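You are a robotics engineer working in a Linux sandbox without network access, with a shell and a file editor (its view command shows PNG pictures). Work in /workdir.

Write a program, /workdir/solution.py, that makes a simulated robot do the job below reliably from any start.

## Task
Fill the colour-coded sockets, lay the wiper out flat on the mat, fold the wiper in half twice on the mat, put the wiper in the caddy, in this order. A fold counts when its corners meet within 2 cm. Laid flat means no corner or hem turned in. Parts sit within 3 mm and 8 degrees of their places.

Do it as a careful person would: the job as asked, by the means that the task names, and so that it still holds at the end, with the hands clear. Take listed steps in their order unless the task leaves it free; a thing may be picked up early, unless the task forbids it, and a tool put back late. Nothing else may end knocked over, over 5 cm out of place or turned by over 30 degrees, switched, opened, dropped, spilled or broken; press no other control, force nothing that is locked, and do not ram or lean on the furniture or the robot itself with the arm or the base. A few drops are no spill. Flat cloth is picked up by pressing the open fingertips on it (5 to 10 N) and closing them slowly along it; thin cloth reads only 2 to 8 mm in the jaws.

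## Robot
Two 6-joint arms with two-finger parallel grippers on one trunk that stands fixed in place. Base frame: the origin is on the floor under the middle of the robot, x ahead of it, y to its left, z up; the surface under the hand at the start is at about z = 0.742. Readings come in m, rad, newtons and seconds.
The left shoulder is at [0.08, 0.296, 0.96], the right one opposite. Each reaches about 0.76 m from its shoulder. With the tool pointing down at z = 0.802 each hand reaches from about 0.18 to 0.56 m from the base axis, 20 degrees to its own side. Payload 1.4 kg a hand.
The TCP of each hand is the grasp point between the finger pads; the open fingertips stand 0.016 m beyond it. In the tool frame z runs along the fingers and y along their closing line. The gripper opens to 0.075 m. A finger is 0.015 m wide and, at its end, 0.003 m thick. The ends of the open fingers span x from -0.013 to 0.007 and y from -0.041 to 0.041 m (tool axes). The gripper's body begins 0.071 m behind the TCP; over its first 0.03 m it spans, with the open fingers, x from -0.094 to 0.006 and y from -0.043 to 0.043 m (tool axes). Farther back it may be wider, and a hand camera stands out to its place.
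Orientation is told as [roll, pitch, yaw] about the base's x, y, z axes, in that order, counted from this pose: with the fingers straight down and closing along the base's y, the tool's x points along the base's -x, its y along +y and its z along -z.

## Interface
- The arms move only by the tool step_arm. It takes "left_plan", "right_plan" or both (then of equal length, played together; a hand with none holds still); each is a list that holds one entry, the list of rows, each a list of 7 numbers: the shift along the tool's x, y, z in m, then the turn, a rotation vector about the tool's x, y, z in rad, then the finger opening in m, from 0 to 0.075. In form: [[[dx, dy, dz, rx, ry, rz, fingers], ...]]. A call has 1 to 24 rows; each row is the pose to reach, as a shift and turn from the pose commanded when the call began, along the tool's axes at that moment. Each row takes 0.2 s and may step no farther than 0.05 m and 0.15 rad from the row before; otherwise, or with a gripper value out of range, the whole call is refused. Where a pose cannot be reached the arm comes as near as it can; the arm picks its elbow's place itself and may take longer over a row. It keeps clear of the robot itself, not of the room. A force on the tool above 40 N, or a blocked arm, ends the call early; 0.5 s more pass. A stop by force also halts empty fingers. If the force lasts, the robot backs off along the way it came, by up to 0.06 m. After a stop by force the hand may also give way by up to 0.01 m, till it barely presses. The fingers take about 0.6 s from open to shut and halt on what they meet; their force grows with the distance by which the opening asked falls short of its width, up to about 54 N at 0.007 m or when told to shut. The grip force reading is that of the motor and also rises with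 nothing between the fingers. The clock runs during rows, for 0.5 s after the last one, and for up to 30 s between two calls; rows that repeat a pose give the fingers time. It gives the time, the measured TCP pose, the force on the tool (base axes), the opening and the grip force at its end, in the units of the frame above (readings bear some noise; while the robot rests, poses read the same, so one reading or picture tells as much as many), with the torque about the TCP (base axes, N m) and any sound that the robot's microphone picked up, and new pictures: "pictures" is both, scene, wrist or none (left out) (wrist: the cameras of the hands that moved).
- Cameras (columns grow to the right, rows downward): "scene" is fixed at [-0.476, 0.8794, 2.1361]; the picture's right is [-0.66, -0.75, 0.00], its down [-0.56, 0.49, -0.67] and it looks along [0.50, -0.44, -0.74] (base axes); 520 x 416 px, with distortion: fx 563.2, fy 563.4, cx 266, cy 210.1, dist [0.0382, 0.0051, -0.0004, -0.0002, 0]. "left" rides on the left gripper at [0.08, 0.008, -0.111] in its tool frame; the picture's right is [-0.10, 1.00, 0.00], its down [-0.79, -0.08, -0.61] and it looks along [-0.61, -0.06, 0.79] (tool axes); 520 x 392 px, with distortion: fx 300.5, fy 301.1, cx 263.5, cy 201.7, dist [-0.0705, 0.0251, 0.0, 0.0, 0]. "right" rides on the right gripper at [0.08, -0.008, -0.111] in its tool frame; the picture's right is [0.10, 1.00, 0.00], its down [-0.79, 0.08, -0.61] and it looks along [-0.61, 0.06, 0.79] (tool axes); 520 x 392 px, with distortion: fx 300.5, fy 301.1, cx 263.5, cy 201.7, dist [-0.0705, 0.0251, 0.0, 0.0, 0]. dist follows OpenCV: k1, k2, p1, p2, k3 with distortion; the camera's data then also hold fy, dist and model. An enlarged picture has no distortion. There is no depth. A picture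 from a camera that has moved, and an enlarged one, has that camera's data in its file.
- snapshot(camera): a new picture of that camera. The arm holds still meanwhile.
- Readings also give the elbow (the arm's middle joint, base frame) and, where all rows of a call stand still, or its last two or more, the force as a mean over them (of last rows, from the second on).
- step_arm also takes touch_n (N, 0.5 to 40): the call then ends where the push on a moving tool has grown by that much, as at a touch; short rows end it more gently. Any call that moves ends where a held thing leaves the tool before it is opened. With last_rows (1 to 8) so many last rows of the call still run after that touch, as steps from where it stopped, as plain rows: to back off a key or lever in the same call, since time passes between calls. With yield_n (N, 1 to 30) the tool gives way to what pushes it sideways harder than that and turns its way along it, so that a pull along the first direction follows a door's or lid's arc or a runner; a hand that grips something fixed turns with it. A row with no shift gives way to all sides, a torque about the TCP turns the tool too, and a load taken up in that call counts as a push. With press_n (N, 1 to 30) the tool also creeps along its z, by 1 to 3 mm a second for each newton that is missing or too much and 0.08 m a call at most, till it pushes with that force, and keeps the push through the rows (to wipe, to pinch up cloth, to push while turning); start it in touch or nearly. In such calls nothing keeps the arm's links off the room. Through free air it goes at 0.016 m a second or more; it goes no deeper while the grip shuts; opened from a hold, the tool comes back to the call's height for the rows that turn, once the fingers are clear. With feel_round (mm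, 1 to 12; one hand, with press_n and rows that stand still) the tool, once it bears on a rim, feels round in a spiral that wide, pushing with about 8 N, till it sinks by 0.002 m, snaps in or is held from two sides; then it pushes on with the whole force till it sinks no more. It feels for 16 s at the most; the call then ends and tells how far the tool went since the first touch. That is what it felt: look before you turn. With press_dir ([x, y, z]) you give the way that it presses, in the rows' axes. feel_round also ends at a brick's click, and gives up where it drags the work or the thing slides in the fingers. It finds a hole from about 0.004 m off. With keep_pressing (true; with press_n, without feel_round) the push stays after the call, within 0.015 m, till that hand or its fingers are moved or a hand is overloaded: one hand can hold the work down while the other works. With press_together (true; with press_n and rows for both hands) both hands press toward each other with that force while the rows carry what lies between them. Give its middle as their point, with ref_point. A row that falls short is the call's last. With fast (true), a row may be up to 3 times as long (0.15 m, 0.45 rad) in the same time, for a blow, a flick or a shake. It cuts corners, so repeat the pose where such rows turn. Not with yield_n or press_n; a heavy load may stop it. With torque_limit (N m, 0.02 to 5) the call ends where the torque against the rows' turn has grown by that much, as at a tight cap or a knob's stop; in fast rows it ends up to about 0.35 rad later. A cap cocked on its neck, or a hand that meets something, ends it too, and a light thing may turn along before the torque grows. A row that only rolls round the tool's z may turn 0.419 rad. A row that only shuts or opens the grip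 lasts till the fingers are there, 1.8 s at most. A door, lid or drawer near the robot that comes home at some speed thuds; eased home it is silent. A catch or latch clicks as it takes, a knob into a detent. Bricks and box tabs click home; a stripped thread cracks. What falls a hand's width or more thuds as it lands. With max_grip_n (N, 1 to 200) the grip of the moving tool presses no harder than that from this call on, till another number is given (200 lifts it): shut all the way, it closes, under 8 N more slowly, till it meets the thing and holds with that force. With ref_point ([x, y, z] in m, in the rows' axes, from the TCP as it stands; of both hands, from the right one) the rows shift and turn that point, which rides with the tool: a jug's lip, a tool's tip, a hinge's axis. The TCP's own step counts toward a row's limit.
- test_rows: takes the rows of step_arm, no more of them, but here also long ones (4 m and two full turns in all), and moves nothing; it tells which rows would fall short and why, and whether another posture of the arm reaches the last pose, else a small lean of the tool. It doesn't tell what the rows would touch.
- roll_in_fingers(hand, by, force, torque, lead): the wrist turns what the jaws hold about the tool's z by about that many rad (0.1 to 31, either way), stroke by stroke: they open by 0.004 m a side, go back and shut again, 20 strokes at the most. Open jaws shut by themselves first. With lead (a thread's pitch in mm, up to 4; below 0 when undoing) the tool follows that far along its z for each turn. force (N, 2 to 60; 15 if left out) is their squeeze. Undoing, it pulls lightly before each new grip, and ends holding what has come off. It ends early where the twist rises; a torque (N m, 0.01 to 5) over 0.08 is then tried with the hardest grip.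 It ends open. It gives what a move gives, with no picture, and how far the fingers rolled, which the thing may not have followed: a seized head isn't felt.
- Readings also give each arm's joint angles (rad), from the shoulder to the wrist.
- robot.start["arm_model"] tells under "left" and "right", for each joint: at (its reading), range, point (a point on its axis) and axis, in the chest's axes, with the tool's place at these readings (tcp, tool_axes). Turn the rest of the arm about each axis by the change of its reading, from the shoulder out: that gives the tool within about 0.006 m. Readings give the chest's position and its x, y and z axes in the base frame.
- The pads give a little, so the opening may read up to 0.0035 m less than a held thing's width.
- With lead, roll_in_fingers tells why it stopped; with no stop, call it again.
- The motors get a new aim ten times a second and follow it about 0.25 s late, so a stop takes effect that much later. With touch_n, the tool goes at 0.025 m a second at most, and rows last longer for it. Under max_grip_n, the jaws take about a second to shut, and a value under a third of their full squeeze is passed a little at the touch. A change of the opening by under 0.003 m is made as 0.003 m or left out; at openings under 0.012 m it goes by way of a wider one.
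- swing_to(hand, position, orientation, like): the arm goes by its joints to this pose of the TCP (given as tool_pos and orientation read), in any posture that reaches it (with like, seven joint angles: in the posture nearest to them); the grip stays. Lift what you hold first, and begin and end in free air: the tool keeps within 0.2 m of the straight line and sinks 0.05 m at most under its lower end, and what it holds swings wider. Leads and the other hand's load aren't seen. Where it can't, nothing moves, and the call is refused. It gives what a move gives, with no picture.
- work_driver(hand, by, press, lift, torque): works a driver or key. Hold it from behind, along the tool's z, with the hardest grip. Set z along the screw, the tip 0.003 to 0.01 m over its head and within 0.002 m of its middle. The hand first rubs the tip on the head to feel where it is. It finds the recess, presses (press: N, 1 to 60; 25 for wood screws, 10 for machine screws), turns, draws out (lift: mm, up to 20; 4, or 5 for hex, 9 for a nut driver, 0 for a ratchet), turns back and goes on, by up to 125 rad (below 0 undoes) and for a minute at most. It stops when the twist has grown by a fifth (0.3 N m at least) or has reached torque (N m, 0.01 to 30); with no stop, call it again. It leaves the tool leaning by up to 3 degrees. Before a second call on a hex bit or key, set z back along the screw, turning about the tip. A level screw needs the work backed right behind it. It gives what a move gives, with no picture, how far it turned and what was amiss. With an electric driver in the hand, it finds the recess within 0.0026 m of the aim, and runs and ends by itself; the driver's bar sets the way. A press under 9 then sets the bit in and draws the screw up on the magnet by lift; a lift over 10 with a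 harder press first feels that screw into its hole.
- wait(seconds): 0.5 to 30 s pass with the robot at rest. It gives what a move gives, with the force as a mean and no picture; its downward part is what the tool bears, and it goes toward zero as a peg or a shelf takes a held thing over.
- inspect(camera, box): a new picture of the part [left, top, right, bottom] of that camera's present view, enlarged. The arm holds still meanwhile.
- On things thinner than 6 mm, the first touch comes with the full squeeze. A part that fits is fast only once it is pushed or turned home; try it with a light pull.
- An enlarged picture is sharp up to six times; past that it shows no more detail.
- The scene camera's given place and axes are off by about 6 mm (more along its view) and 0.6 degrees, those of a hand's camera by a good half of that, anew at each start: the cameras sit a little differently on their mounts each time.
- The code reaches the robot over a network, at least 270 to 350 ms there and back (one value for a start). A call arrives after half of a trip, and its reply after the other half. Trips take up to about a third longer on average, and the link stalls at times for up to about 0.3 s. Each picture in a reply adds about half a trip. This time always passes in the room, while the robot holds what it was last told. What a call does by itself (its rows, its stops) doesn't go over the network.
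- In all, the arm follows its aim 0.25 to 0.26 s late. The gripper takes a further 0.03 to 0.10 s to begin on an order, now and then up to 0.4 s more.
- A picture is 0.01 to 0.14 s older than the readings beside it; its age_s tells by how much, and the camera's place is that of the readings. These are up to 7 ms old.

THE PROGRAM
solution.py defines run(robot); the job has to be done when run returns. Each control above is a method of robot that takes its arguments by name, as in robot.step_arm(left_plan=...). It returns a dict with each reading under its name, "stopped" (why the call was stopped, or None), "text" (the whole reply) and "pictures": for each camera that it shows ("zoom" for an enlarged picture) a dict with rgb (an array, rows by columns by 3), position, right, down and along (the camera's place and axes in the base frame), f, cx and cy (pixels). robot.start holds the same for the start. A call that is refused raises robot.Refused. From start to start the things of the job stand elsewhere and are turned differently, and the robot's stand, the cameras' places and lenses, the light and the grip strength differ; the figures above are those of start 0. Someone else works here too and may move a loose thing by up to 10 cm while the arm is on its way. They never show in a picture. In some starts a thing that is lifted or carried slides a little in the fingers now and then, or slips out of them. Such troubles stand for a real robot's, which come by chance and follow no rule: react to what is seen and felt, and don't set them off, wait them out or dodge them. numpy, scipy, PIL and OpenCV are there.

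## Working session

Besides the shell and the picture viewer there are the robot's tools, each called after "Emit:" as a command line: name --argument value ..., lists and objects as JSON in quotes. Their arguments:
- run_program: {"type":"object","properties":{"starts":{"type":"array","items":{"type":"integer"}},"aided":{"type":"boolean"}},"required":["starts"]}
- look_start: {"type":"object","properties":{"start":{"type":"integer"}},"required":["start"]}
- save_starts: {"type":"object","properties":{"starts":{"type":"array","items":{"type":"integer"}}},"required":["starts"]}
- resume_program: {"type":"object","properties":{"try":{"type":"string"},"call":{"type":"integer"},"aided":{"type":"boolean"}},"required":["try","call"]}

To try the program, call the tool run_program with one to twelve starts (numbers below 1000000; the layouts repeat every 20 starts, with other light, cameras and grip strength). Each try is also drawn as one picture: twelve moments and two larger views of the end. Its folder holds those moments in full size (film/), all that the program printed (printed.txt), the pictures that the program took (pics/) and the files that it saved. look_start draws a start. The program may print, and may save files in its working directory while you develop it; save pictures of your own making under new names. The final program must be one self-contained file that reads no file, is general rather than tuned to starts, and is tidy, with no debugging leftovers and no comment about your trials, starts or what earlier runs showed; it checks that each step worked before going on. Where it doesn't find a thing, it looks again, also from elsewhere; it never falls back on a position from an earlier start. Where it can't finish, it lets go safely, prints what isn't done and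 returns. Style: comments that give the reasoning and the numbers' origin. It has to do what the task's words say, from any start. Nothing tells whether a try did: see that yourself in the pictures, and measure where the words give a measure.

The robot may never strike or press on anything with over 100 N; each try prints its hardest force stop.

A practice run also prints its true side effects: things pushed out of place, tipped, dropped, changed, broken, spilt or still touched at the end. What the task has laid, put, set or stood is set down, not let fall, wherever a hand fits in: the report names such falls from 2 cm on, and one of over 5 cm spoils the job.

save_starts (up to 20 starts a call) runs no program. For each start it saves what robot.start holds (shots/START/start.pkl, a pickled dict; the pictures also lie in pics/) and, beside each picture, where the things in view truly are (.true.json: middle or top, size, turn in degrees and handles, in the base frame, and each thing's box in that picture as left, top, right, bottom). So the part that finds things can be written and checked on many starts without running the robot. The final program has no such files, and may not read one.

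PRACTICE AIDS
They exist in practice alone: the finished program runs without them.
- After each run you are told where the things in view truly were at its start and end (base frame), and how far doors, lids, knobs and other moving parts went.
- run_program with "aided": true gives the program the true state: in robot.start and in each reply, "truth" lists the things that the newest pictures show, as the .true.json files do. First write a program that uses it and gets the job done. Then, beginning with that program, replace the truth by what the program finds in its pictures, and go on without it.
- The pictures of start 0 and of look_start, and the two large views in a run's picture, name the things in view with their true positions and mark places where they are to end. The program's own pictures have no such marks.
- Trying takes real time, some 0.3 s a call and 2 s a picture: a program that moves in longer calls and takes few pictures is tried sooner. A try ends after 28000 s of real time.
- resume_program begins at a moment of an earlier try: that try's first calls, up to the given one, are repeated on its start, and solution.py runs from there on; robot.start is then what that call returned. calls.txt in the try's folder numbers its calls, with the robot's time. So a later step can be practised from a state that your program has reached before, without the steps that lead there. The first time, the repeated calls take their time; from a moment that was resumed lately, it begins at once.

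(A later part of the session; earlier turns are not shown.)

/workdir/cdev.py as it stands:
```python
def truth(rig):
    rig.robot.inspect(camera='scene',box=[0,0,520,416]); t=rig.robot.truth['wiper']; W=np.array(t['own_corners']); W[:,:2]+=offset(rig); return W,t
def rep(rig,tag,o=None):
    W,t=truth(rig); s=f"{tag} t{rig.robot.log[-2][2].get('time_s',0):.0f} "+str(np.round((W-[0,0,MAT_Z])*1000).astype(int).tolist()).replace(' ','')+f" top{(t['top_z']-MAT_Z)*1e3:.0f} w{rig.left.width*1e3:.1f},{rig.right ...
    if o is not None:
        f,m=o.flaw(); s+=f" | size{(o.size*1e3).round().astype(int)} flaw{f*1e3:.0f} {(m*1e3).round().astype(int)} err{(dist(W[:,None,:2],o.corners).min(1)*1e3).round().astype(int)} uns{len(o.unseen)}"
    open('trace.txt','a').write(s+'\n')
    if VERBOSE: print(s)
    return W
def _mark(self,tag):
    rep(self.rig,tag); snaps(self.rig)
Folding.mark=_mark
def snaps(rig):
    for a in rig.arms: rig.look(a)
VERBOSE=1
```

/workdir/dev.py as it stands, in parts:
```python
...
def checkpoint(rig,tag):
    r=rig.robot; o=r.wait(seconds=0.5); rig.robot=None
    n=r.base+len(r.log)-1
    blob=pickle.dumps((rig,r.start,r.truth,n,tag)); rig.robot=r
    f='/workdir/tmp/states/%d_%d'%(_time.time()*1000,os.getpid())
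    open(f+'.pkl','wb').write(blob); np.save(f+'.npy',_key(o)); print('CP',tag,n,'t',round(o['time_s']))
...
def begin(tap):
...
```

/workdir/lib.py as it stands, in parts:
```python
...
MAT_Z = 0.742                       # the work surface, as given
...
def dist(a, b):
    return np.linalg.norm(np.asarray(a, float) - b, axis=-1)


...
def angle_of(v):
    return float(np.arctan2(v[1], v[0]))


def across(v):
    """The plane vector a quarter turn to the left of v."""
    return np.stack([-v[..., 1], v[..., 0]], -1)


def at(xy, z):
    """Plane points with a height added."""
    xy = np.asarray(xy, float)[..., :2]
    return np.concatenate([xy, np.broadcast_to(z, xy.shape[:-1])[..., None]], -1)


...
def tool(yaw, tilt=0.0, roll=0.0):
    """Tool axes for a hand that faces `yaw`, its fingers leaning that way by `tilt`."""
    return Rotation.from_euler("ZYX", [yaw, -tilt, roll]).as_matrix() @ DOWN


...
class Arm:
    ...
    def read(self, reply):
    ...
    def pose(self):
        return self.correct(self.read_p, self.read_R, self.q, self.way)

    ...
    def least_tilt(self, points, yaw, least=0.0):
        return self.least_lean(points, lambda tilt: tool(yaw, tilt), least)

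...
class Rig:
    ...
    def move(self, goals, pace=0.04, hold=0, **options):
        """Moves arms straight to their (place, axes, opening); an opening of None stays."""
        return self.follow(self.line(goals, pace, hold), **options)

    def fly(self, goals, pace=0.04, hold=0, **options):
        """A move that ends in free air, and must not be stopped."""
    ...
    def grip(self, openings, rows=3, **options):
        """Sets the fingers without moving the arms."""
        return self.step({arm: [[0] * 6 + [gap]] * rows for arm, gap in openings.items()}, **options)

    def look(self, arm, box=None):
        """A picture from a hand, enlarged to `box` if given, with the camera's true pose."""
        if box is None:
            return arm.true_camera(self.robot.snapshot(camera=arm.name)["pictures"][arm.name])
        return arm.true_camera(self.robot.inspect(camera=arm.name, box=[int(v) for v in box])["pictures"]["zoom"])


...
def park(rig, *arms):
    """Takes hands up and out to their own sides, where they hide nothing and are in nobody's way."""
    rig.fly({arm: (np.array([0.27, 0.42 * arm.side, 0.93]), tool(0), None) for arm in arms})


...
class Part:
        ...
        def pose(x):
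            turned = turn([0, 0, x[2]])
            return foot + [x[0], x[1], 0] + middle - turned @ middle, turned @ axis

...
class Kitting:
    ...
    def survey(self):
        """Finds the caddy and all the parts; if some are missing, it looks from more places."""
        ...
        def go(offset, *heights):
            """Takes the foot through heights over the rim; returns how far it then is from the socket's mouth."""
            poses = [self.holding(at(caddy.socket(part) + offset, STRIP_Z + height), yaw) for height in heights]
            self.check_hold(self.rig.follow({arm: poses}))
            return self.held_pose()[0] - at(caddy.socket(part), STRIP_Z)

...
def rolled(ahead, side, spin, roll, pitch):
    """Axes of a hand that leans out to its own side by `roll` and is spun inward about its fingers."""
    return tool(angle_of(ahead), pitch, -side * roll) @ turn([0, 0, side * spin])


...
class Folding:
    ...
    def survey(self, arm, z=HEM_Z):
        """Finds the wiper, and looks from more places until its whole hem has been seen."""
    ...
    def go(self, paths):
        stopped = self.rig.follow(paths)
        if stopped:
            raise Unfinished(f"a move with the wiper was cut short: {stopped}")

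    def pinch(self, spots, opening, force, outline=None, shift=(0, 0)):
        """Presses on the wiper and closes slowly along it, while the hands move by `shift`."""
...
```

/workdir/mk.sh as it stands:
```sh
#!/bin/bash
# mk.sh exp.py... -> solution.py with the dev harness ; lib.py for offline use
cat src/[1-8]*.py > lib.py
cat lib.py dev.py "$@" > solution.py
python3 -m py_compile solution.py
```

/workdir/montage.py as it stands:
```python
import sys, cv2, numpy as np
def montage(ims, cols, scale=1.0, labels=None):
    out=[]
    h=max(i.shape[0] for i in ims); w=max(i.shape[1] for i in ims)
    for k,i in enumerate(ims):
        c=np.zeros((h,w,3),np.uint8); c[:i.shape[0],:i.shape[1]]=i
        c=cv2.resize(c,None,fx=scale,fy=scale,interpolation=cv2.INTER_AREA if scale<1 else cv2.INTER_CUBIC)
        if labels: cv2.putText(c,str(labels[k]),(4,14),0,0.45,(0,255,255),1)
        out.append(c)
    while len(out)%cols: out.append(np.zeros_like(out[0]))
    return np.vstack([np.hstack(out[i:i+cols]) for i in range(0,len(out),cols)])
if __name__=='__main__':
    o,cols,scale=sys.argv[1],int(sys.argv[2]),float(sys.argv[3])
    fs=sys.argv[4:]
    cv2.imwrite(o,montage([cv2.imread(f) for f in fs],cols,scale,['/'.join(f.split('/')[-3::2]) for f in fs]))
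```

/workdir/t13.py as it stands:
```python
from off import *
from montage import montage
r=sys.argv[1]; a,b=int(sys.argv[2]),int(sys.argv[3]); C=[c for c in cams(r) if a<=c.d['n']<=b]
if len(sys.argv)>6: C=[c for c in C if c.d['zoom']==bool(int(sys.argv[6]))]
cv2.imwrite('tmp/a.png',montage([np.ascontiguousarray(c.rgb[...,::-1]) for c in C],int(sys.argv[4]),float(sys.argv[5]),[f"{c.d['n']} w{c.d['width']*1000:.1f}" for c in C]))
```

View /workdir/tmp/b.png

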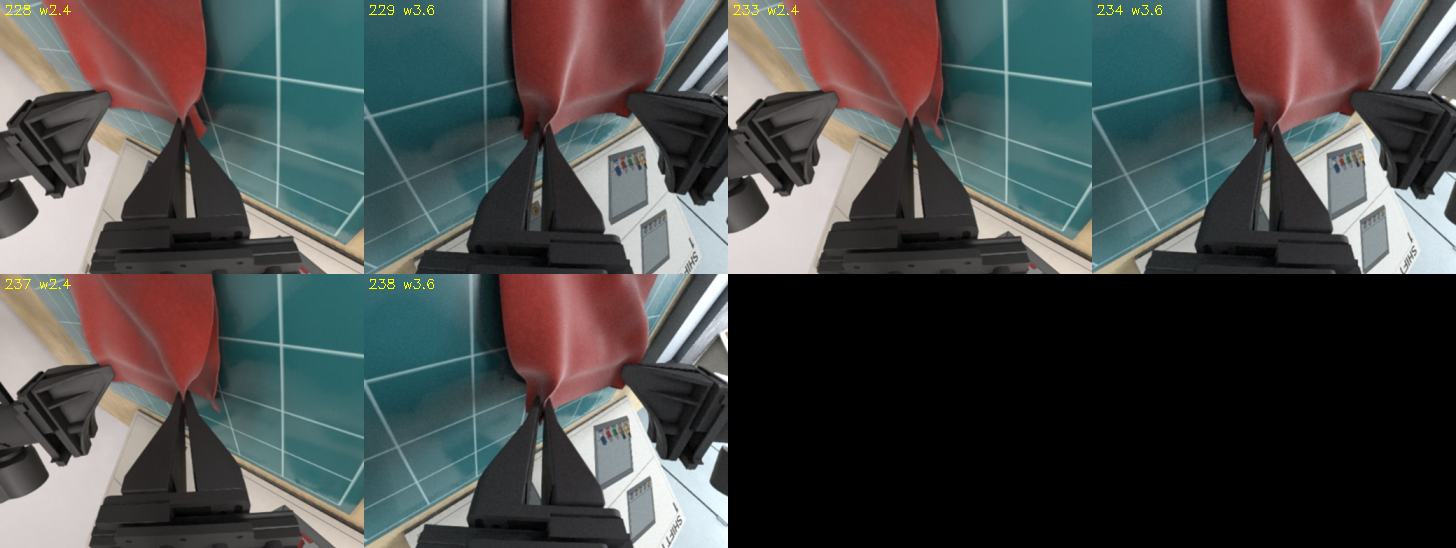

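View /workdir/tmp/a.png

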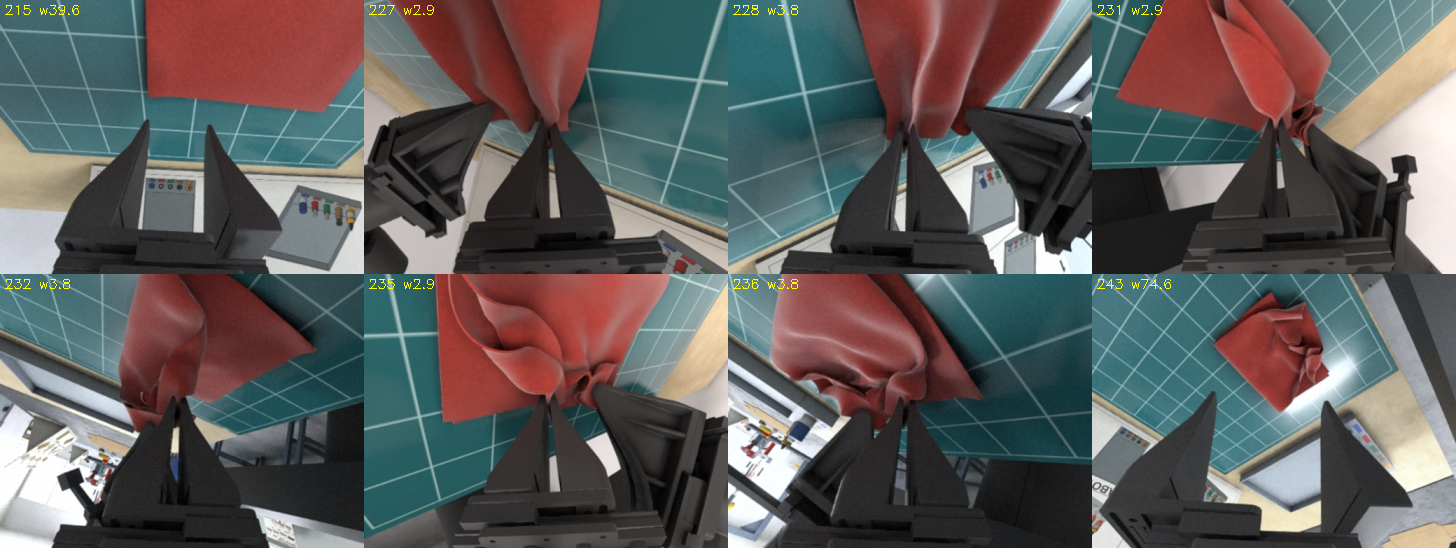

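```bash
cd /workdir && ls -t e*.py | head -24 | tr '\n' ' '; for f in e14.py e15.py e16.py e17.py e18.py e19.py; do echo "== $f"; head -c 1500 $f; echo; done; for r in 048 049 050 051 052 053 054 055; do echo "== $r"; head -c 900 runs/${r}_start*/printed.txt; done
```

```text
e23.py e22.py e21.py e20.py e19.py e18.py ecloth.py e17.py e16.py e15.py e14.py e13.py e12.py e11.py e10.py ed.py e8.py e9.py e6.py e7.py e5.py e3.py e4.py e2.py == e14.py
def experiment(tap):
    rig=begin(tap); r,l=rig.right,rig.left
    F,g0=10,0.072
    for inset,gs in ((0.084,(0.045,0.02)),(0.035,(0.035,0.0))):
        C=outline(rig); a,b=(C[0]+C[3])/2,(C[1]+C[2])/2; n=unit(a-b); u=-across(n); W0=corners(rig)
        xy=b+n*inset; R=tool(angle_of(n),0.6)
        rig.fly({r:(at(xy,0.78),R,g0),l:(at(a+n*0.03,0.79),tool(angle_of(-n),0.7),OPEN)})
        rig.fly({r:(at(xy,ground(R)+0.01),R,g0),l:(at(a+n*0.03,0.765),tool(angle_of(-n),0.7),OPEN)},pace=0.015)
        p=at(xy+0.7*(xy-r.pose[0][:2]),ground(R)); g=g0
        rig.follow({r:[(p,R,g0,F*k) for k in (0,0.3,0.6,1,1)]})
        def rep(t,s=None): W=corners(rig); rig.look(l); print(t,s or '',r.width,'in',((W-W0)[:,0]*[1,1,-1,-1]).round(),'y',(W-W0)[:,1].round(),'top',round((rig.robot.truth['wiper']['top_z']-MAT_Z)*1e3))
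        for g1 in gs:
            s=rig.follow({r:[(p,R,w,F) for w in np.linspace(g,g1,7)[1:]]+[(p,R,g1,F)]*2}); g=g1; rep(f'closed {g1}',s)
        if g>0:
            rig.follow({r:[(p,R,g,0),(p+0.004*UP,R,g)]}); rig.follow({r:[(p+0.006*UP,R,0.045),(p+0.008*UP,R,0.07),(p+0.03*UP,R,0.07),(p+0.05*UP,R,0.07)]}); rep('off')
            rig.follow({r:[(p+0.02*UP,R,0.045),(p,R,0.045),(p,R,0.045,F/2),(p,R,0.045,F)]+[(p,R,w,F) for w in np.linspace(0.045,0.075,7)]+[(p,R,0.075,0),(p+0.03*UP,R,0.075)]}); rep('flat')
        else:
            for h in (0.02,0.04):
                s=rig.follow({r:[(p+h*UP,R,0)]*3}); rep(f'lift {h}',s)

== e15.py
def scoop(rig,a,edge,out,g0,F,tilt,off=0.003):
    """edge: point on the hem; out: outward direction"""
    yaw=wrap(angle_of(out)-np.pi/2,np.pi); R=tool(yaw,tilt); xy=edge+out*(off-g0/2)
    rig.fly({a:(at(xy,0.775),R,g0)}); rig.fly({a:(at(xy,ground(R)+0.01),R,g0)},pace=0.015)
    p=at(xy+0.7*(xy-a.pose[0][:2]),ground(R)); g=g0
    for _ in range(4):
        s=rig.follow({a:[(p,R,g,F*k) for k in (0,0.3,0.6,1,1)]+[(p,R,w,F) for w in np.linspace(g,0,int(g/0.004)+2)[1:]]+[(p,R,0,F)]*3})
        if not s: break
        print('stop',s[:30]); g=a.width
    rig.follow({a:[(p,R,0,F*k) for k in (0.5,0)]})
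    print('scoop',a.name,round(a.width*1e3,1),((a.pose[0]-at(xy,MAT_Z))*1e3).round())
    return xy,R
def rolled(R,axis,ang): return turn(at(axis,0)*ang)@R
def experiment(tap):
    rig=begin(tap); r,l=rig.right,rig.left
    v=variant(); g0,F=VAR[v]
    C=outline(rig); a,b=(C[0]+C[3])/2,(C[1]+C[2])/2; n=unit(a-b); u=-across(n); print(C.round(3).tolist())
    xl,Rl=scoop(rig,l,a,n,g0,F,0.0); rig.look(l); show(rig,'L')
    Rl2=rolled(Rl,u,-0.7)
    rig.fly({l:(at(xl-n*0.01,MAT_Z+0.012),Rl2,0)},pace=0.01); rig.look(l)
    C=outline(rig); b=(C[1]+C[2])/2; print(C.round(3).tolist())
    xr,Rr=scoop(rig,r,b,-n,g0,F,0.0); rig.look(r); show(rig,'R')
    ro=0.45; G={l:(xl-n*0.01,rolled(Rl,u,-ro)),r:(xr,rolled(Rr,u,ro))}; print('sep',dist(xl,xr))
    rig.fly({a:(at(xy,MAT_Z+0.012),R,0) for a,(xy,R) in G.items()},pace=0.01)
    H=0.145; d=-u; pre=-0.10*d; ax=np.cross(UP,at(d,0))
    def poly(pt
== e16.py
def rolled(R,axis,ang): return turn(at(axis,0)*ang)@R
def hem_profile(cam,a,n,u):
    """height of the red silhouette's lower border in the upright plane through the hem"""
    s=np.arange(-0.05,0.0501,0.002); h=np.arange(-0.012,0.04,0.001)
    P=at(a+s[:,None,None]*u+0*h[None,:,None],MAT_Z+h[None,:]+0*s[:,None])
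    red=cam.sample(colour_masks(cam.rgb)['red']|~cam.clear,P)>0.5
    return s,h[red.argmax(1)]
def experiment(tap):
    rig=begin(tap); r,l=rig.right,rig.left
    v=variant(); bias,gt=VAR[v]
    C=outline(rig); a,b=(C[0]+C[3])/2,(C[1]+C[2])/2; n=unit(a-b); u=-across(n); W0=corners(rig)
    F,g0=8,0.072; ro=0.72; gl=0.04
    xy=b+n*0.092; R=tool(angle_of(n),0.65); Rl=rolled(tool(angle_of(u)),u,-ro)
    def low(inset,z,along=0,g=gl):   # pose with the lower fingertip there
        return at(a-n*inset+u*along,MAT_Z+z)-Rl[:,1]*(g/2+0.003)-u3*0.003,Rl,g
    u3=at(u,0)
    rig.fly({r:(at(xy,0.78),R,g0),l:low(-0.04,0.04,0.03)})
    rig.fly({r:(at(xy,ground(R)+0.01),R,g0),l:low(-0.04,0.008,0.03)},pace=0.015)
    p=at(xy+0.7*(xy-r.pose[0][:2]),ground(R))
    s=rig.follow({r:[(p,R,g0,F*k) for k in (0,0.3,0.6,1,1)]+[(p,R,w,F) for w in np.linspace(g0,gt,7)[1:]]+[(p,R,gt,F)]*2}); print('tent',s,(corners(rig)-W0)[:,:2].round().tolist()); c=rig.look(l)
    s,h=hem_profile(c,a-n*0.002,n,u); print((h*1000).round().astype(int)[::2].tolist()); w=np.maximum(h-0.5*h.max(),0); apex=s@w/w.sum(); print('apex',apex)
    s=rig.follow({l:[low(i,0.003,apex) for i in np.linspace(-0.03,0.006,8)]
== e17.py
def hem_profile(cam,a,n,u):
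    s=np.arange(-0.04,0.0401,0.002); h=np.arange(-0.012,0.04,0.001)
    P=at(a+s[:,None,None]*u+0*h[None,:,None],MAT_Z+h[None,:]+0*s[:,None])
    red=cam.sample(colour_masks(cam.rgb)['red']&cam.clear,P)>0.5
    return s,h[red.argmax(1)]
def side_pose(u,s,psi,rho,pitch): return turn(angle_of(u)*UP)@turn([0,-pitch,0])@turn([-s*rho,0,0])@tool(-s*psi)

== e18.py
def experiment(tap):
    rig=begin(tap); r,l=rig.right,rig.left
    F,g0=8,0.072; ro=0.8; gl=0.03
    for e,q,yaw,gt in ((.055,.055,90,.03),(.05,.052,60,.03),(.045,.045,45,.03),(.055,.075,70,.03)):
        C=outline(rig); n=unit(C[0]+C[3]-C[1]-C[2]); u=-across(n); W0=corners(rig); u3=at(u,0)
        Rl=side_pose(u,1,0,ro,0.1); a=C[3]-0.04*u
        def low(inset,z,along=0,g=gl): return at(a-n*inset+u*along,MAT_Z+z)-Rl[:,1]*(g/2+0.003)-u3*0.003,Rl,g
        R=tool(angle_of(u)+yaw*DEG,0.72); xy=C[3]-q*u-e*n
        rig.fly({l:low(-0.05,0.01,0.06)}); p=press(rig,r,xy,R,g0,F)
        s=squeeze(rig,r,g0,gt); print('tent',(e,q,yaw),s,(corners(rig)-W0).round().astype(int).tolist()); c=rig.look(l)
        print([rig.allows(l,[low(i,0.003,0.01)[:2]]) for i in (-0.02,-0.01,0,0.005,0.01,0.02)])
        rig.fly({l:(at(a+n*0.05+u*0.02,MAT_Z+0.02),tool(angle_of(-n),0.7),0.07)}); rig.look(l)
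        squeeze(rig,r,gt,0.074); rig.follow({r:[(p,R,0.074,0),(p+0.03*UP,R,0.074)]}); print('flat',(corners(rig)-W0)[:,:2].round().astype(int).tolist())

== e19.py
def far2(rig,u):
    W=corners(rig)/1000; W[:,:2]+=offset(rig); return W[np.argsort(W[:,:2]@u)[2:]]
def experiment(tap):
    rig=begin(tap); r,l=rig.right,rig.left
    F,g0=8,0.072; ro=0.8; gl=0.036
    for e,q,yaw,gt,mode in ((.045,.045,45,.03,0),(.045,.045,45,.042,0),(.045,.045,45,.036,1),(.04,.04,45,.042,1)):
        C=outline(rig); n=unit(C[0]+C[3]-C[1]-C[2]); u=-across(n); u3=at(u,0); n3=at(n,0)
        def rep(tag):
            T=far2(rig,u); d=T-at(C[3],MAT_Z); print(tag,[(np.array([x@u3,x@n3,x[2]])*1000).round().astype(int).tolist() for x in d],'w',round(l.width*1000,1)); return T
        Rl=side_pose(u,1,0,ro,0.1)
        def low(a,z,g=gl): return at(a,MAT_Z+z)-Rl[:,1]*(g/2+0.003)-u3*0.003,Rl,g
        R=tool(angle_of(u)+yaw*DEG,0.72); xy=C[3]-q*u-e*n
        rep(f'--{e,gt,mode}'); rig.fly({l:low(C[3]+0.045*n,0.012)}); p=press(rig,r,xy,R,g0,F)
        s=squeeze(rig,r,g0,gt); T=rep('tent'); c=rig.look(l)
        tip=T[np.argmin(T@u3)][:2]; a=tip-0.010*u
        s=rig.follow({l:[low(a+i*n,0.003) for i in np.linspace(0.03,-0.006,8)]+[low(a-0.006*n,0.003)]*2}); rig.look(l); rep('in'+(s or ''))
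        rig.grip({l:0.0 if mode==0 else 0.012},rows=3); rep('shut'); 
        p0=low(a-0.006*n,0.003)[0]; p1=p0+at(C[3]-T.mean(0)[:2],0)
        gs=np.linspace(gt,0.074,8)[1:]
        s=rig.follow({r:[(p,R,g,F) for g in gs]+[(p,R,0.074,F/2)],l:[(p0+k*(p1-p0),Rl,l.gap) for k in [*np.linspace(0,1,8)[1:],1]]}); rep('untent'+(s or ''))
        rig.grip({l:0.0},rows=3); rig.follow({r:[(
== 048
variant 0
tent None [[13.0, -6.0], [13.0, -6.0], [-13.0, -5.0], [-13.0, -4.0]]
in stopped in row 7 (left hand): the force on the tool passed its limit at 40 N (the readings are from after the stop); the commanded pose is now the measured one [ 4. 40.  0.] [[12.0, -5.0], [11.0, -5.0], [-10.0, -4.0], [-10.0, -4.0]]
flat [[2.0, -4.0], [1.0, -4.0], [2.0, -3.0], [2.0, -2.0]]
grip 0.0019
R 0.0
sep 0.12594023812330074
up x [ -17. -274.   -1.] y [-72. -33. -48.] z [48.  1.  1. 69.] max 284 top 154
down x [ -31. -177.   98.] y [-84. -37. -53.] z [14.  1.  1. 14.] max 275 top 30
end x [ -45. -187.   88.] y [-81. -37. -53.] z [14.  1.  1. 12.] max 275 top 29
== 049
variant 0
tent None [[14.0, -6.0], [14.0, -6.0], [-12.0, -5.0], [-13.0, -5.0]]
in None [0. 2. 2.] [[17.0, -5.0], [15.0, -5.0], [-13.0, -5.0], [-13.0, -4.0]]
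flat [[13.0, 5.0], [11.0, 5.0], [-2.0, 2.0], [-2.0, 3.0]]
grip 0.0017
R 0.0019
sep 0.12573124861001383
up x [ -42. -166.  -48.] y [ -64.  -99. -117.] z [ 9.  1.  1. 64.] max 203 top 157
down x [ -2. -83.  54.] y [ -66. -112. -137.] z [25.  1.  1.  1.] max 147 top 41
end x [ -2. -84.  53.] y [ -66. -112. -137.] z [24.  1.  1.  1.] max 147 top 42
== 050
variant 0
tent None [[13.0, -11.0], [12.0, -10.0], [-16.0, -5.0], [-16.0, -5.0]]
[-12, 13, 2, 2, 2, 2, 2, 2, 2, 2, 2, 2, 4, 9, 16, 25, 26, 21, 13, 7, 5, 4, 3, 3, 3, 3]
apex 0.0022500000000000454
in None [-0.  1.  2.]
grip 0.0022
flat [[15.0, 5.0], [22.0, 8.0], [-11.0, 5.0], [-5.0, 4.0]]
off centre -0.0024156523892699382
off centre 0.007206158698629575 0.0024
R 0.0026
sep 0.12275051110427666
up x [-92. -96. -68.] y [ 9. -1. 13.] z [40. 15. 48. 82.] max 117 top 166
down x [-35.  -5.  -5.] y [  5. -16.  -2.] z [3. 1. 1. 3.] max 37 top 30
end x [-35.  -5.  -5.] y [  6. -16.  -1.] z [2. 1. 1. 3.] max 37 top 31
== 051
slide None [-8. -0.  4.] [-2.2 -0.9  2.9]
CP placed 100 t 167
variant 0
[[0.28, 0.069], [0.277, -0.099], [0.552, -0.107], [0.558, 0.062]]
tent None [[21.0, -2.0], [21.0, -2.0], [9.0, -12.0], [13.0, -12.0]]
[2, 2, 2, 2, 2, 2, 2, 2, 2, 3, 3, 3, 3, 3, 4, 6, 9, 16, -12, -12, -12]
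apex 0.028888888888888953
grip 0.0019
flat [[22.0, -2.0], [23.0, -1.0], [14.0, -11.0], [19.0, -15.0]]
from end 0.03430701179952525
from end 0.020323005107363654 0.0017 [[22.0, -2.0], [23.0, -1.0], [20.0, -11.0], [18.0, -21.0]]
R 0.0
sep 0.13022679458295278 D [-0.2294  0.0188]
arc10 x [-201. -201.   73.] y [34. 28. 24.] z [  1.   1.   1. 105.] max 274 top 105
arc20 x [-64. -64. 210.] y [25. 19. 14.] z [ 1.  1.  1. 95.] max 274 top 95
arc30 x [  1.   1. 273.] y [15.  9. -7.] z [ 1.  1.  1. 27.] max 274 top 32
Traceback (most recent call last):
  File "solution.py", line 545, in fly
    stopped = self.move(goals, pace,== 052
variant 0
[[0.28, 0.069], [0.277, -0.099], [0.552, -0.107], [0.558, 0.062]]
tent None [[18.0, -3.0], [16.0, -1.0], [-18.0, 0.0], [-18.0, -1.0]]
[1, 1, 1, 1, 1, 1, 1, 1, 2, 3, 5, 9, 18, 13, 8, 5, 4, 3, 2, 2, 2]
apex 0.009461538461538506
grip 0.0026
flat [[15.0, 8.0], [13.0, 11.0], [-13.0, 9.0], [-9.0, 8.0]]
from end 0.10564680900297836
from end 0.023558017750936196 0.0 [[19.0, 12.0], [16.0, 13.0], [-7.0, 7.0], [0.0, 1.0]]
R 0.0038
sep 0.11711682039496304 D [-0.2038  0.0126]
arc10 x [-249. -253.   -2.] y [106. 100.   2.] z [1. 1. 1. 9.] max 272 top 105
arc20 x [-131. -135.   12.] y [67. 62. -1.] z [ 1.  1. 10. 19.] max 160 top 97
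arc30 x [-90. -94.  15.] y [57. 51.  3.] z [ 1.  1. 25. 27.] max 121 top 34
end x [-93. -97.  16.] y [59. 53.  3.] z [ 1.  1. 23. 26.] max 126 top 32
== 053
tent (0.055, 0.055, 90) None [[25, 5, 0], [25, 6, 0], [-12, -4, 0], [-8, -5, 0]]
[True, True, True, True, True, True]
flat [[20, 5], [19, 6], [-7, 6], [-5, 6]]
tent (0.05, 0.052, 60) None [[7, 2, 0], [6, 2, 0], [-14, 7, 5], [-15, 10, 6]]
[True, True, True, True, True, True]
flat [[2, 1], [2, 1], [5, 2], [3, 3]]
tent (0.045, 0.045, 45) None [[2, 1, 0], [2, 1, 0], [-28, 8, 20], [-17, 10, 21]]
[True, True, True, True, True, True]
flat [[1, 1], [2, 1], [1, 4], [3, 3]]
tent (0.055, 0.075, 70) None [[19, 6, 0], [19, 5, 0], [-14, 0, 7], [-16, 1, 8]]
[True, True, True, True, True, True]
flat [[-2, 0], [-1, 0], [-2, 3], [0, 2]]
== 054
--(0.045, 0.03, 0) [[-1, -4, 1], [0, 0, 3]] w 39.8
tent [[5, -16, 1], [9, -15, 6]] w 36.0
in [[6, -19, 1], [11, -27, 6]] w 36.0
shut [[6, -19, 1], [12, -25, 6]] w 0.0
untent [[-1, -3, 1], [0, 1, 3]] w 0.0
up [[-1, -2, 1], [1, 2, 3]] w 0.0
tips [-21. -22.  33.]
--(0.045, 0.042, 0) [[-2, -4, 1], [0, 0, 3]] w 13.9
tent [[5, -17, 1], [8, -11, 7]] w 36.0
in [[5, -17, 1], [9, -21, 16]] w 36.0
shut [[4, -32, 23], [5, -17, 1]] w 2.2
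untent [[-5, -28, 18], [1, -11, 1]] w 2.2
up [[-9, -23, 36], [2, -3, 1]] w 2.2
tips [-22. -26.  33.]
--(0.045, 0.036, 1) [[0, 0, 18], [4, -17, 1]] w 14.2
tent [[-20, 13, 26], [-16, -2, 9]] w 36.2
in [[-16, -2, 12], [-15, -20, 30]] w 36.2
shut [[-17, 0, 9], [-11, -15, 21]] w 12.2
untent [[4, -22, 19], [5, -10, 1]] w 12.2
up [[2, -11, 17], [6, -10, 1]] w 0.0
tips [-20. -12.  35.]
--(0.04, 0.042, 1) [[-3, -4, 20], [0, 0, 1]] w 13.9
tent [[-15, 0, 25], [-13, 12, 26]] w 3== 055
variant 0
0 [[0, 0, 1], [0, -7, 1], [277, -4, 1], [278, 0, 3]] w 39.8 74.9 max 278
pinch [[3, 0, 2], [3, -7, 1], [281, -8, 1], [282, -5, 3]] w 39.8 4.1 max 279
Traceback (most recent call last):
  File "solution.py", line 545, in fly
    stopped = self.move(goals, pace, hold, **options)
  File "solution.py", line 541, in move
    return self.follow(self.line(goals, pace, hold), **options)
           ~~~~~~~~~~~^^^^^^^^^^^^^^^^^^^^^^^^^^^^^^^^^^^^^^^^^
  File "solution.py", line 499, in follow
    raise Unfinished(f"the {arm.name} hand can't reach {np.round(p, 3)}")
<run_path>.Unfinished: the left hand can't reach [0.543 0.03  0.8  ]
```

```bash
cd /workdir && for r in 042 043 044 045 046 047; do for d in runs/${r}_start*; do echo "== $d"; head -c 800 $d/printed.txt; done; done; echo; for f in e12.py e13.py; do echo "== $f"; head -c 1700 $f; echo; done
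```

```text
== runs/042_start0
(22, 0.05, 0.5, 0.02, 10) Fz 21.9 z 2 w [3.8 5.8] in ob ib it ot [15. 14. 15. 16.] after [-2. -3.  4.  5.] 
(13, 0.05, 0.5, 0.02, 10) Fz 14.0 z 4 w [5.5 3.1] in ob ib it ot [13. 13. 15. 14.] after [-5. -3.  2.  2.] 
(22, 0.072, 0.5, 0.02, 14) Fz 2.5 z 6 w [62.4 61.7] in ob ib it ot [7. 6. 7. 7.] after [11. 10. -0. -0.] stopped in row 7 (left hand): the held thing left the tool; the commanded pose is now the measured one
(6, 0.072, 0.5, 0.02, 14) Fz 7.0 z 5 w [6.  3.6] in ob ib it ot [36. 27. 23. 23.] after [ 5. -5. -5. -6.] 
(13, 0.072, 0.5, 0.02, 30) Fz 0.2 z 7 w [11.  11.5] in ob ib it ot [35. 33. 22. 20.] after [ 6.  5. -1. -3.] stopped in row 6 (left hand): the held thing left the tool; the commanded pose is now the measured one
(13, 0.072, 0.5, 0.02, 5) Fz 15.3 z 3 w [8.6 3.4] in ob i== runs/043_start0
variant 0
w 0.0067 0.005
up x [-22.  -8.  -4.] y [  5.  -8. -14.] z [38. 14. 21. 29.] max 31 top 158
down x [-19.  14.   9.] y [  3. -12. -15.] z [2. 1. 3. 2.] max 36 top 35
Traceback (most recent call last):
  File "solution.py", line 1450, in run
    try: experiment(tap)
         ~~~~~~~~~~^^^^^
  File "solution.py", line 1561, in experiment
    rig.fly({a:(P[a][-1][0]+at(d*0.055,0.045),P[a][-1][1],None) for a in G},pace=0.012)
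    ~~~~~~~^^^^^^^^^^^^^^^^^^^^^^^^^^^^^^^^^^^^^^^^^^^^^^^^^^^^^^^^^^^^^^^^^^^^^^^^^^^^
  File "solution.py", line 546, in fly
    raise Unfinished(f"a move was cut short: {stopped}")
<run_path>.Unfinished: a move was cut short: a row fell short
== runs/044_start0
variant 1
stop stopped in row 15 (left hand): [np.float64(-0.5), np.float64(0.1)]
w 0.0043 0.0046
stop stopped in row 17 (left hand): [np.float64(0.3), np.float64(0.8)]
w 0.0053 0.0034
stop stopped in row 16 (right hand) [np.float64(-0.6), np.float64(0.4)]
w 0.0048 0.0031
w 0.0074 0.0046
up x [-42. -15.   0.] y [33. 27. 26.] z [54. 19. 17. 19.] max 64 top 158
down x [-35.   3.   6.] y [48. 24. 24.] z [5. 1. 2. 5.] max 59 top 35
Traceback (most recent call last):
  File "solution.py", line 1450, in run
    try: experiment(tap)
         ~~~~~~~~~~^^^^^
  File "solution.py", line 1561, in experiment
    rig.fly({a:(P[a][-1][0]+at(d*0.055,0.045),P[a][-1][1],None) for a in G},pace=0.012)
    ~~~~~~~^^^^^^^^^^^^^^^^^^^^^^^^^^^^^^^^^^^^^^^^^^^^^^^^^^^^^^^^^^^^^^^^^^^^^^^^^^^^
  File "solution.py"== runs/045_start0
variant 2
w 0.0086 0.0043
up x [-28.  -8.  -3.] y [ -3.  -7. -11.] z [28. 17. 18. 25.] max 28 top 147
down x [-9.  6.  9.] y [  0.  -9. -11.] z [2. 1. 2. 5.] max 21 top 33
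Traceback (most recent call last):
  File "solution.py", line 1450, in run
    try: experiment(tap)
         ~~~~~~~~~~^^^^^
  File "solution.py", line 1561, in experiment
    rig.fly({a:(P[a][-1][0]+at(d*0.055,0.045),P[a][-1][1],None) for a in G},pace=0.012)
    ~~~~~~~^^^^^^^^^^^^^^^^^^^^^^^^^^^^^^^^^^^^^^^^^^^^^^^^^^^^^^^^^^^^^^^^^^^^^^^^^^^^
  File "solution.py", line 546, in fly
    raise Unfinished(f"a move was cut short: {stopped}")
<run_path>.Unfinished: a move was cut short: a row fell short
== runs/046_start0
closed 0.045  0.0444 in [7. 7. 7. 7.] y [-7. -7. -6. -6.] top 28
closed 0.02  0.0194 in [13. 13. 15. 15.] y [-15. -14. -11. -11.] top 31
off  0.0701 in [ 7.  7. -5. -5.] y [-15. -14. -12. -12.] top 27
flat  0.0749 in [ 6.  5. -8. -7.] y [-4. -3.  0.  1.] top 15
closed 0.035  0.0336 in [2. 2. 2. 2.] y [-11. -11. -12. -13.] top 24
closed 0.0  0.0053 in [2. 2. 5. 5.] y [-25. -23. -23. -25.] top 28
lift 0.02  0.0036 in [0. 0. 7. 8.] y [-26. -24. -24. -26.] top 39
lift 0.04  0.0036 in [ 3.  4. 11. 12.] y [-35. -33. -25. -28.] top 61
== runs/047_start0
variant 0
[[0.257, 0.064], [0.247, -0.104], [0.521, -0.123], [0.535, 0.045]]
scoop left 2.2 [-1. -2.  4.]
L x [-270. -273.    2.] y [18. 11. -5.] z [1. 1. 1. 2.] max 275 top 16
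[[0.265, 0.071], [0.246, -0.097], [0.522, -0.117], [0.529, 0.053]]
scoop right 2.2 [2. 5. 4.]
R x [-266. -272.    4.] y [20. 15. -4.] z [1. 1. 1. 2.] max 277 top 24
sep 0.13294535122332757
up x [ -50. -119.  -14.] y [  3. -53. -47.] z [41.  1.  1. 49.] max 139 top 159
down x [-37. -71.  44.] y [ 10. -55. -82.] z [1. 1. 1. 1.] max 123 top 44
end x [-38. -72.  45.] y [  9. -56. -85.] z [1. 1. 1. 1.] max 125 top 45

== e12.py
def corners(rig):
    rig.robot.inspect(camera='scene',box=[200,150,320,250]); W=np.array(rig.robot.truth['wiper']['own_corners']); return W[[3,0,1,2]]*1000
def experiment(tap):
    rig=begin(tap); r,l=rig.right,rig.left
    for F,g0,tilt,i0,m in TRIALS:
        C=outline(rig); a,b=(C[0]+C[3])/2,(C[1]+C[2])/2; n=unit(a-b); u=-across(n); W0=corners(rig)
        G={l:(a-n*i0,tool(angle_of(-n),tilt)),r:(b+n*0.025,tool(angle_of(n),1.0-tilt))}
        rig.fly({a:(at(xy,0.79),R,g0) for a,(xy,R) in G.items()})
        rig.fly({a:(at(xy,ground(R)+0.01),R,g0) for a,(xy,R) in G.items()},pace=0.015)
        P={}; Q={}
        for a,(xy,R) in G.items():
            p=at(xy+0.7*(xy-a.pose[0][:2]),ground(R)); f=F if a is l else 11
            P[a]=[(p,R,g0,f*s) for s in (0,0.3,0.6,1,1)]+[(p,R,g0*(1-s),f) for s in np.linspace(0,1,m+1)[1:]]+[(p,R,0,f)]*3
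            Q[a]=[(p,R,g0*s,f) for s in np.linspace(0,1,m+1)[1:]]+[(p,R,g0,f*s) for s in (1,1,0.5,0)]+[(at(p,0.78),R,g0)]
        s=rig.follow(P); W=corners(rig); rig.look(l); w=l.width,r.width; fz=l.force[2]; z=l.pose[0][2]-MAT_Z
        rig.follow(Q); W1=corners(rig)
        print((F,g0,tilt,i0,m),'Fz',fz,'z',round(z*1e3),'w',np.round(np.array(w)*1e3,1),'in ob ib it ot',((W-W0)[:,0]*[1,1,-1,-1]).round(),'after',((W1-W0)[:,0]*[1,1,-1,-1]).round(),s or '')
TRIALS=[(22,0.05,0.5,0.02,10),(13,0.05,0.5,0.02,10),(22,0.072,0.5,0.02,14),(6,0.072,0.5,0.02,14),(13,0.072,0.5,0.02,30),(13,0.072,0.5,0.02,5),(13,0.072,0.5,0.008,14),(13,0.072,0.2,0.02,14),(13,0.072,0.7,0.02,14)]

== e13.py
def corners(rig):
    rig.robot.inspect(camera='scene',box=[200,150,320,250]); W=np.array(rig.robot.truth['wiper']['own_corners']); return W[[3,0,1,2]]*1000
def show(rig,tag):
    W=corners(rig); print(tag,'x',(W[:3,0]-W[3,0]).round(),'y',(W[:3,1]-W[3,1]).round(),'z',(W[:,2]-742).round(),'max',round(dist(W[:,None],W).max()),'top',round((rig.robot.truth['wiper']['top_z']-MAT_Z)*1e3))
def pinch5(rig,G,g0,F):
    rig.fly({a:(at(xy,0.775),R,g0) for a,(xy,R) in G.items()})
    rig.fly({a:(at(xy,ground(R)+0.01),R,g0) for a,(xy,R) in G.items()},pace=0.015)
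    S={a:(at(xy+0.7*(xy-a.pose[0][:2]),ground(R)),R) for a,(xy,R) in G.items()}; g=g0
    for _ in range(5):
        s=rig.follow({a:[(*S[a],g,F*k) for k in (0,0.3,0.6,1,1)]+[(*S[a],w,F) for w in np.linspace(g,0,int(g/0.0052)+2)[1:]]+[(*S[a],0,F)]*3 for a in G})
        if not s: break
        print('stop',s[:30],[a.force[2] for a in G]); g=min(a.width for a in G)
    return S
def unpinch(rig,S,g0,F):
    rig.follow({a:[(*S[a],w,F) for w in np.linspace(0,g0,11)[1:]]+[(*S[a],g0,F*k) for k in (1,0.5,0)]+[(at(S[a][0],0.775),S[a][1],g0)] for a in S})
def experiment(tap):
    rig=begin(tap); r,l=rig.right,rig.left
    v=variant(); roll,zend,early,travel=VAR[v]
    g0,F,tilt,i0,i1=0.072,13,0.5,0.015,0.025
    for k in range(4):
        C=outline(rig); a,b=(C[0]+C[3])/2,(C[1]+C[2])/2; n=unit(a-b); u=-across(n)
        G={l:(a-n*i0,tool(angle_of(-n),tilt)),r:(b+n*i1,tool(angle_of(n),tilt))}; d=-u; pre=-0.10*d
        S=pinch5(rig,G,g0,F); print('w',l.width,r.width); rig.look(l)
        if l.width>0.0062 or k==3: break
        unpinch(rig,S,g0,F)
    rig.follow({a:[(*S[a],0,F*k) for k in (0.5,0)] for a in S})
    H=0.13; ax=np.cross(UP
```

```bash
cd /workdir && cat > e24.py <<'EOF'
def take2(rig,F,o,P):
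    ahead=-o.left; near_left, near_right, far_right, far_left = np.roll(o.corners, 1, 0); n=across(ahead); roll=P['roll']
    hands={rig.right:(far_right,near_right,P['gr'],2.4),rig.left:(far_left,near_left,P['gl'],2.8)}; S,E,pit={}, {}, {}
    for arm,(far,near,g,_) in hands.items():
        inward=-arm.side*n; xy=far-P['q']*ahead+(g/2+P['edge'])*inward; sh=P['shift']*g/2*inward; S[arm]=xy+sh; E[arm]=S[arm]-far+near+(2*P['q']+P['short'])*ahead; yaw=angle_of(ahead)
        pitch=arm.least_tilt([at(S[arm],MAT_Z),at(xy,MAT_Z+0.06)],yaw,0.15); pit[arm]=min(pitch,0.35)
        rig.fly({arm:(at(xy-0.06*inward,0.87),rolled(ahead,arm.side,0,0.3,pitch),g)})
        F.pinch({arm:(xy,tool(yaw,pitch))},g,P['F'],None,sh)
        rig.fly({arm:(at(S[arm]-0.008*inward,MAT_Z+0.012),rolled(ahead,arm.side,0,roll,pit[arm]),0)},pace=0.01)
    return ahead,n,hands,S,E,pit
def fold2(rig,F,o,P):
    r,l=rig.right,rig.left
    ahead,n,hands,S,E,pit=take2(rig,F,o,P); roll=P['roll']; rep(rig,'rolled')
    for d in np.arange(0.012,0.04,0.004):
        rig.move({a:(at(S[a]+a.side*d*n,MAT_Z+0.02),rolled(ahead,a.side,0,roll,pit[a]),0) for a in S},pace=0.005,hold=1)
        cmd=(S[l]-S[r])@n+2*d; sep=(l.pose[0]-r.pose[0])[:2]@n
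        print('sep',round(cmd*1e3),round(sep*1e3),l.force[1],r.force[1])
        if cmd-sep>0.016: break
    rep(rig,'taut'); snaps(rig); d-=0.002
    paths={a:[] for a in hands}
    for t in np.linspace(0,1,31)[1:]:
        k=(1-np.cos(np.pi*t))/2; h=MAT_Z+0.02+(P['low']-0.02)*k+0.075*np.sin(np.pi*t)*(1.15-0.3*k)
        for a,(*_,spin) in hands.items():
            R=rolled(ahead,a.side,np.interp(t,[0,0.1,0.42,0.8,1],[0,0.15,1.57,spin-0.15,spin]),roll,pit[a]*(1-k))
            paths[a].append((at(S[a]+k*(E[a]-S[a])+a.side*d*n,h),R,0))
    F.go({a:p[:20] for a,p in paths.items()}); rep(rig,'arc'); snaps(rig)
    F.go({a:p[20:] for a,p in paths.items()}); rep(rig,'down'); snaps(rig); print('tips',[(a.pose[0]*1e3).round() for a in rig.arms])
    p,R,_=paths[l][-1]
    for out in (0.02,0.04,0.06):
        s=rig.move({l:(p+at(out*n,out*P['climb']),R,0)},pace=0.005,max_grip_n=P['grip']); rep(rig,f'L{out}'+(s or '')[:40]); rig.look(l)
    rig.grip({l:0.02},max_grip_n=200); rig.fly({l:(l.pose[0]+at(0.01*n,0.06),R,None)},pace=0.02)
    rig.grip({r:0.02}); rep(rig,'Ropen'); rig.look(r); p,R,_=paths[r][-1]
    rig.fly({r:(p+at(-0.05*n,0.015),R,None)},pace=0.008); rig.look(r); rig.fly({r:(p+at(-0.06*n,0.09),R,None)},pace=0.02)
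    rig.fly({a:(at(E[a]+[0.04,a.side*0.12],0.92),rolled(ahead,a.side,1.0,0.3,0),None) for a in hands}); park(rig,l); F.place=o.centre-0.07*ahead
    o=F.survey(r); W=rep(rig,'packet',o); print('fold2',round(dist(W[:,None],W).max()*1e3)); return o
def experiment(tap):
    rig=begin(tap); F,o=rig.fold,rig.o
    P=dict(gr=0.04,gl=0.05,edge=0.007,shift=1,F=8,roll=0.7,short=0.015,q=0.014,low=0.014,climb=0.3,grip=2)
    rig.o=fold2(rig,F,o,P); checkpoint(rig,'packet')
EOF
./mk.sh cdev.py e24.py
```

```text
(no output)
```

Emit:
resume_program --try "061_start0" --call 212 --aided true

```text
start 0: the program ran to its end; ended at 360 s after 28 calls; force stops 0; side effects: shift cloth is still touched; picture: runs/063_start0/film.png
truly, at the start (base frame, m): oil dropper middle [0.234, 0.334, 0.782], turned 131.0 degrees; tip brush middle [0.233, 0.413, 0.776], turned 118.0 degrees; green gauge middle [0.215, 0.179, 0.773], turned -56.0 degrees; red gauge middle [0.249, 0.243, 0.773], turned -59.0 degrees; wax stick middle [0.323, 0.478, 0.771], turned -139.0 degrees; wiper middle [0.451, -0.362, 0.742], its own corners [[0.273, -0.248, 0.744], [0.298, -0.513, 0.742], [0.635, -0.481, 0.741], [0.603, -0.205, 0.743]], 99% lying open; mat top [0.42, -0.07, 0.742], turned -90.0 degrees; caddy top [0.488, 0.275, 0.744], turned -90.0 degrees; caddy middle [0.46, 0.275, 0.752], turned -90.0 degrees
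truly, at the end (base frame, m): oil dropper middle [0.327, 0.355, 0.786], turned 143.0 degrees; tip brush middle [0.328, 0.314, 0.78], turned 130.0 degrees; green gauge middle [0.328, 0.275, 0.776], turned -78.0 degrees; red gauge middle [0.328, 0.235, 0.776], turned -79.0 degrees; wax stick middle [0.328, 0.194, 0.774], turned -127.0 degrees; wiper middle [0.341, -0.021, 0.75], its own corners [[0.283, 0.061, 0.743], [0.3, -0.01, 0.763], [0.294, -0.008, 0.766], [0.287, 0.068, 0.743]], 24% lying open; caddy top [0.488, 0.275, 0.744], turned -90.0 degrees; caddy middle [0.46, 0.275, 0.752], turned -90.0 degrees
rolled t342 [[291,56,1],[559,0,1],[562,-2,3],[295,63,1]] top25 w3.6,3.8
sep 87 84 -0.8 1.7
sep 95 90 -1.8 1.3
sep 103 90 -1.3 1.1
sep 111 92 -2.9 2.1
taut t348 [[289,55,1],[553,2,1],[555,0,5],[293,62,1]] top28 w3.6,3.8
arc t354 [[289,55,1],[369,-22,84],[363,-21,87],[293,62,1]] top101 w3.4,3.8
down t358 [[289,55,1],[306,-16,21],[300,-14,24],[293,62,1]] top40 w3.1,3.8
tips [array([314.,   7., 769.]), array([308., -72., 767.])]
Traceback (most recent call last):
  File "solution.py", line 1843, in fold2
    s=rig.move({l:(p+at(out*n,out*P['climb']),R,0)},pace=0.005,max_grip_n=P['grip']); rep(rig,f'L{out}'+(s or '')[:40]); rig.look(l)
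  File "solution.py", line 544, in move
    return self.follow(self.line(goals, pace, hold), **options)
           ~~~~~~~~~~~^^^^^^^^^^^^^^^^^^^^^^^^^^^^^^^^^^^^^^^^^
  File "solution.py", line 502, in follow
    raise Unfinished(f"the {arm.name} hand can't reach {np.round(p, 3)}")
<run_path>.Unfinished: the left hand can't reach [0.311 0.034 0.76 ]
```

```bash
cd /workdir && python3 t13.py 063_start0 212 999 3 0.9; tail -8 runs/063_start0/calls.txt | cut -c1-150
```

```text
233 354.0 s step_arm
234 354.3 s inspect
235 354.8 s snapshot
236 355.3 s snapshot
237 358.3 s step_arm
238 358.6 s inspect
239 359.1 s snapshot
240 359.6 s snapshot
```

View /workdir/tmp/a.png

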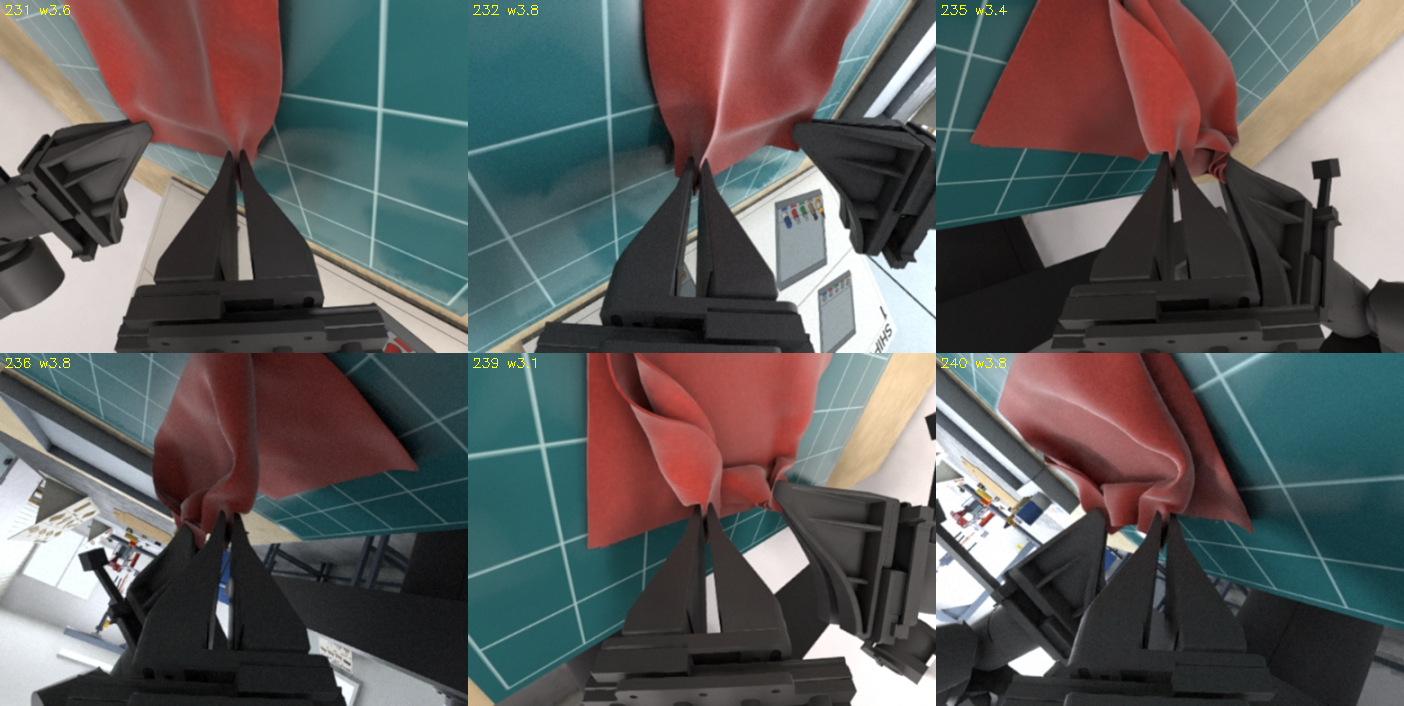

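```bash
cd /workdir && python3 - <<'EOF'
s=open('e24.py').read()
a=s.index("    p,R,_=paths[l][-1]"); 
s=s[:a]+'''    rig.d=dict(ahead=ahead,n=n,end={a.name:p[-1] for a,p in paths.items()},roll=roll)
def release(rig,F,o,P):
    r,l=rig.right,rig.left; D=rig.d; n,ahead,roll=D['n'],D['ahead'],D['roll']
    p,R,_=D['end']['left']
    for out in (0.02,0.04,0.06,0.08):
        R=rolled(ahead,1,2.8-5*out,roll,0)
        s=rig.move({l:(p+at(out*n,out*P['climb']),R,P['gap'])},pace=0.005,max_grip_n=P['grip']); rep(rig,f'L{out}'+(s or '')[:40]); rig.look(l)
    rig.grip({l:0.02},max_grip_n=200); rig.fly({l:(l.pose[0]+at(0.0*n,0.06),R,None)},pace=0.02)
    rig.grip({r:0.02}); rep(rig,'Ropen'); rig.look(r); p,R,_=D['end']['right']
    rig.fly({r:(p+at(-0.05*n,0.015),R,None)},pace=0.008); rig.look(r); rig.fly({r:(p+at(-0.06*n,0.09),R,None)},pace=0.02)
    rig.fly({a:(at(D['end'][a.name][0][:2]+[0.04,a.side*0.12],0.92),rolled(ahead,a.side,1.0,0.3,0),None) for a in rig.arms}); park(rig,l); F.place=o.centre-0.07*ahead
    o=F.survey(r); W=rep(rig,'packet',o); print('fold2',round(dist(W[:,None],W).max()*1e3)); return o
def experiment(tap):
    rig=begin(tap); F,o=rig.fold,rig.o
    P=dict(gr=0.04,gl=0.05,edge=0.007,shift=1,F=8,roll=0.7,short=0.015,q=0.014,low=0.014,climb=0.3,grip=2,gap=0)
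    if rig.tag=='strip': fold2(rig,F,o,P); checkpoint(rig,'down')
    rig.o=release(rig,F,o,P); checkpoint(rig,'packet')
'''
open('e24.py','w').write(s)
EOF
./mk.sh cdev.py e24.py
```

```text
(no output)
```

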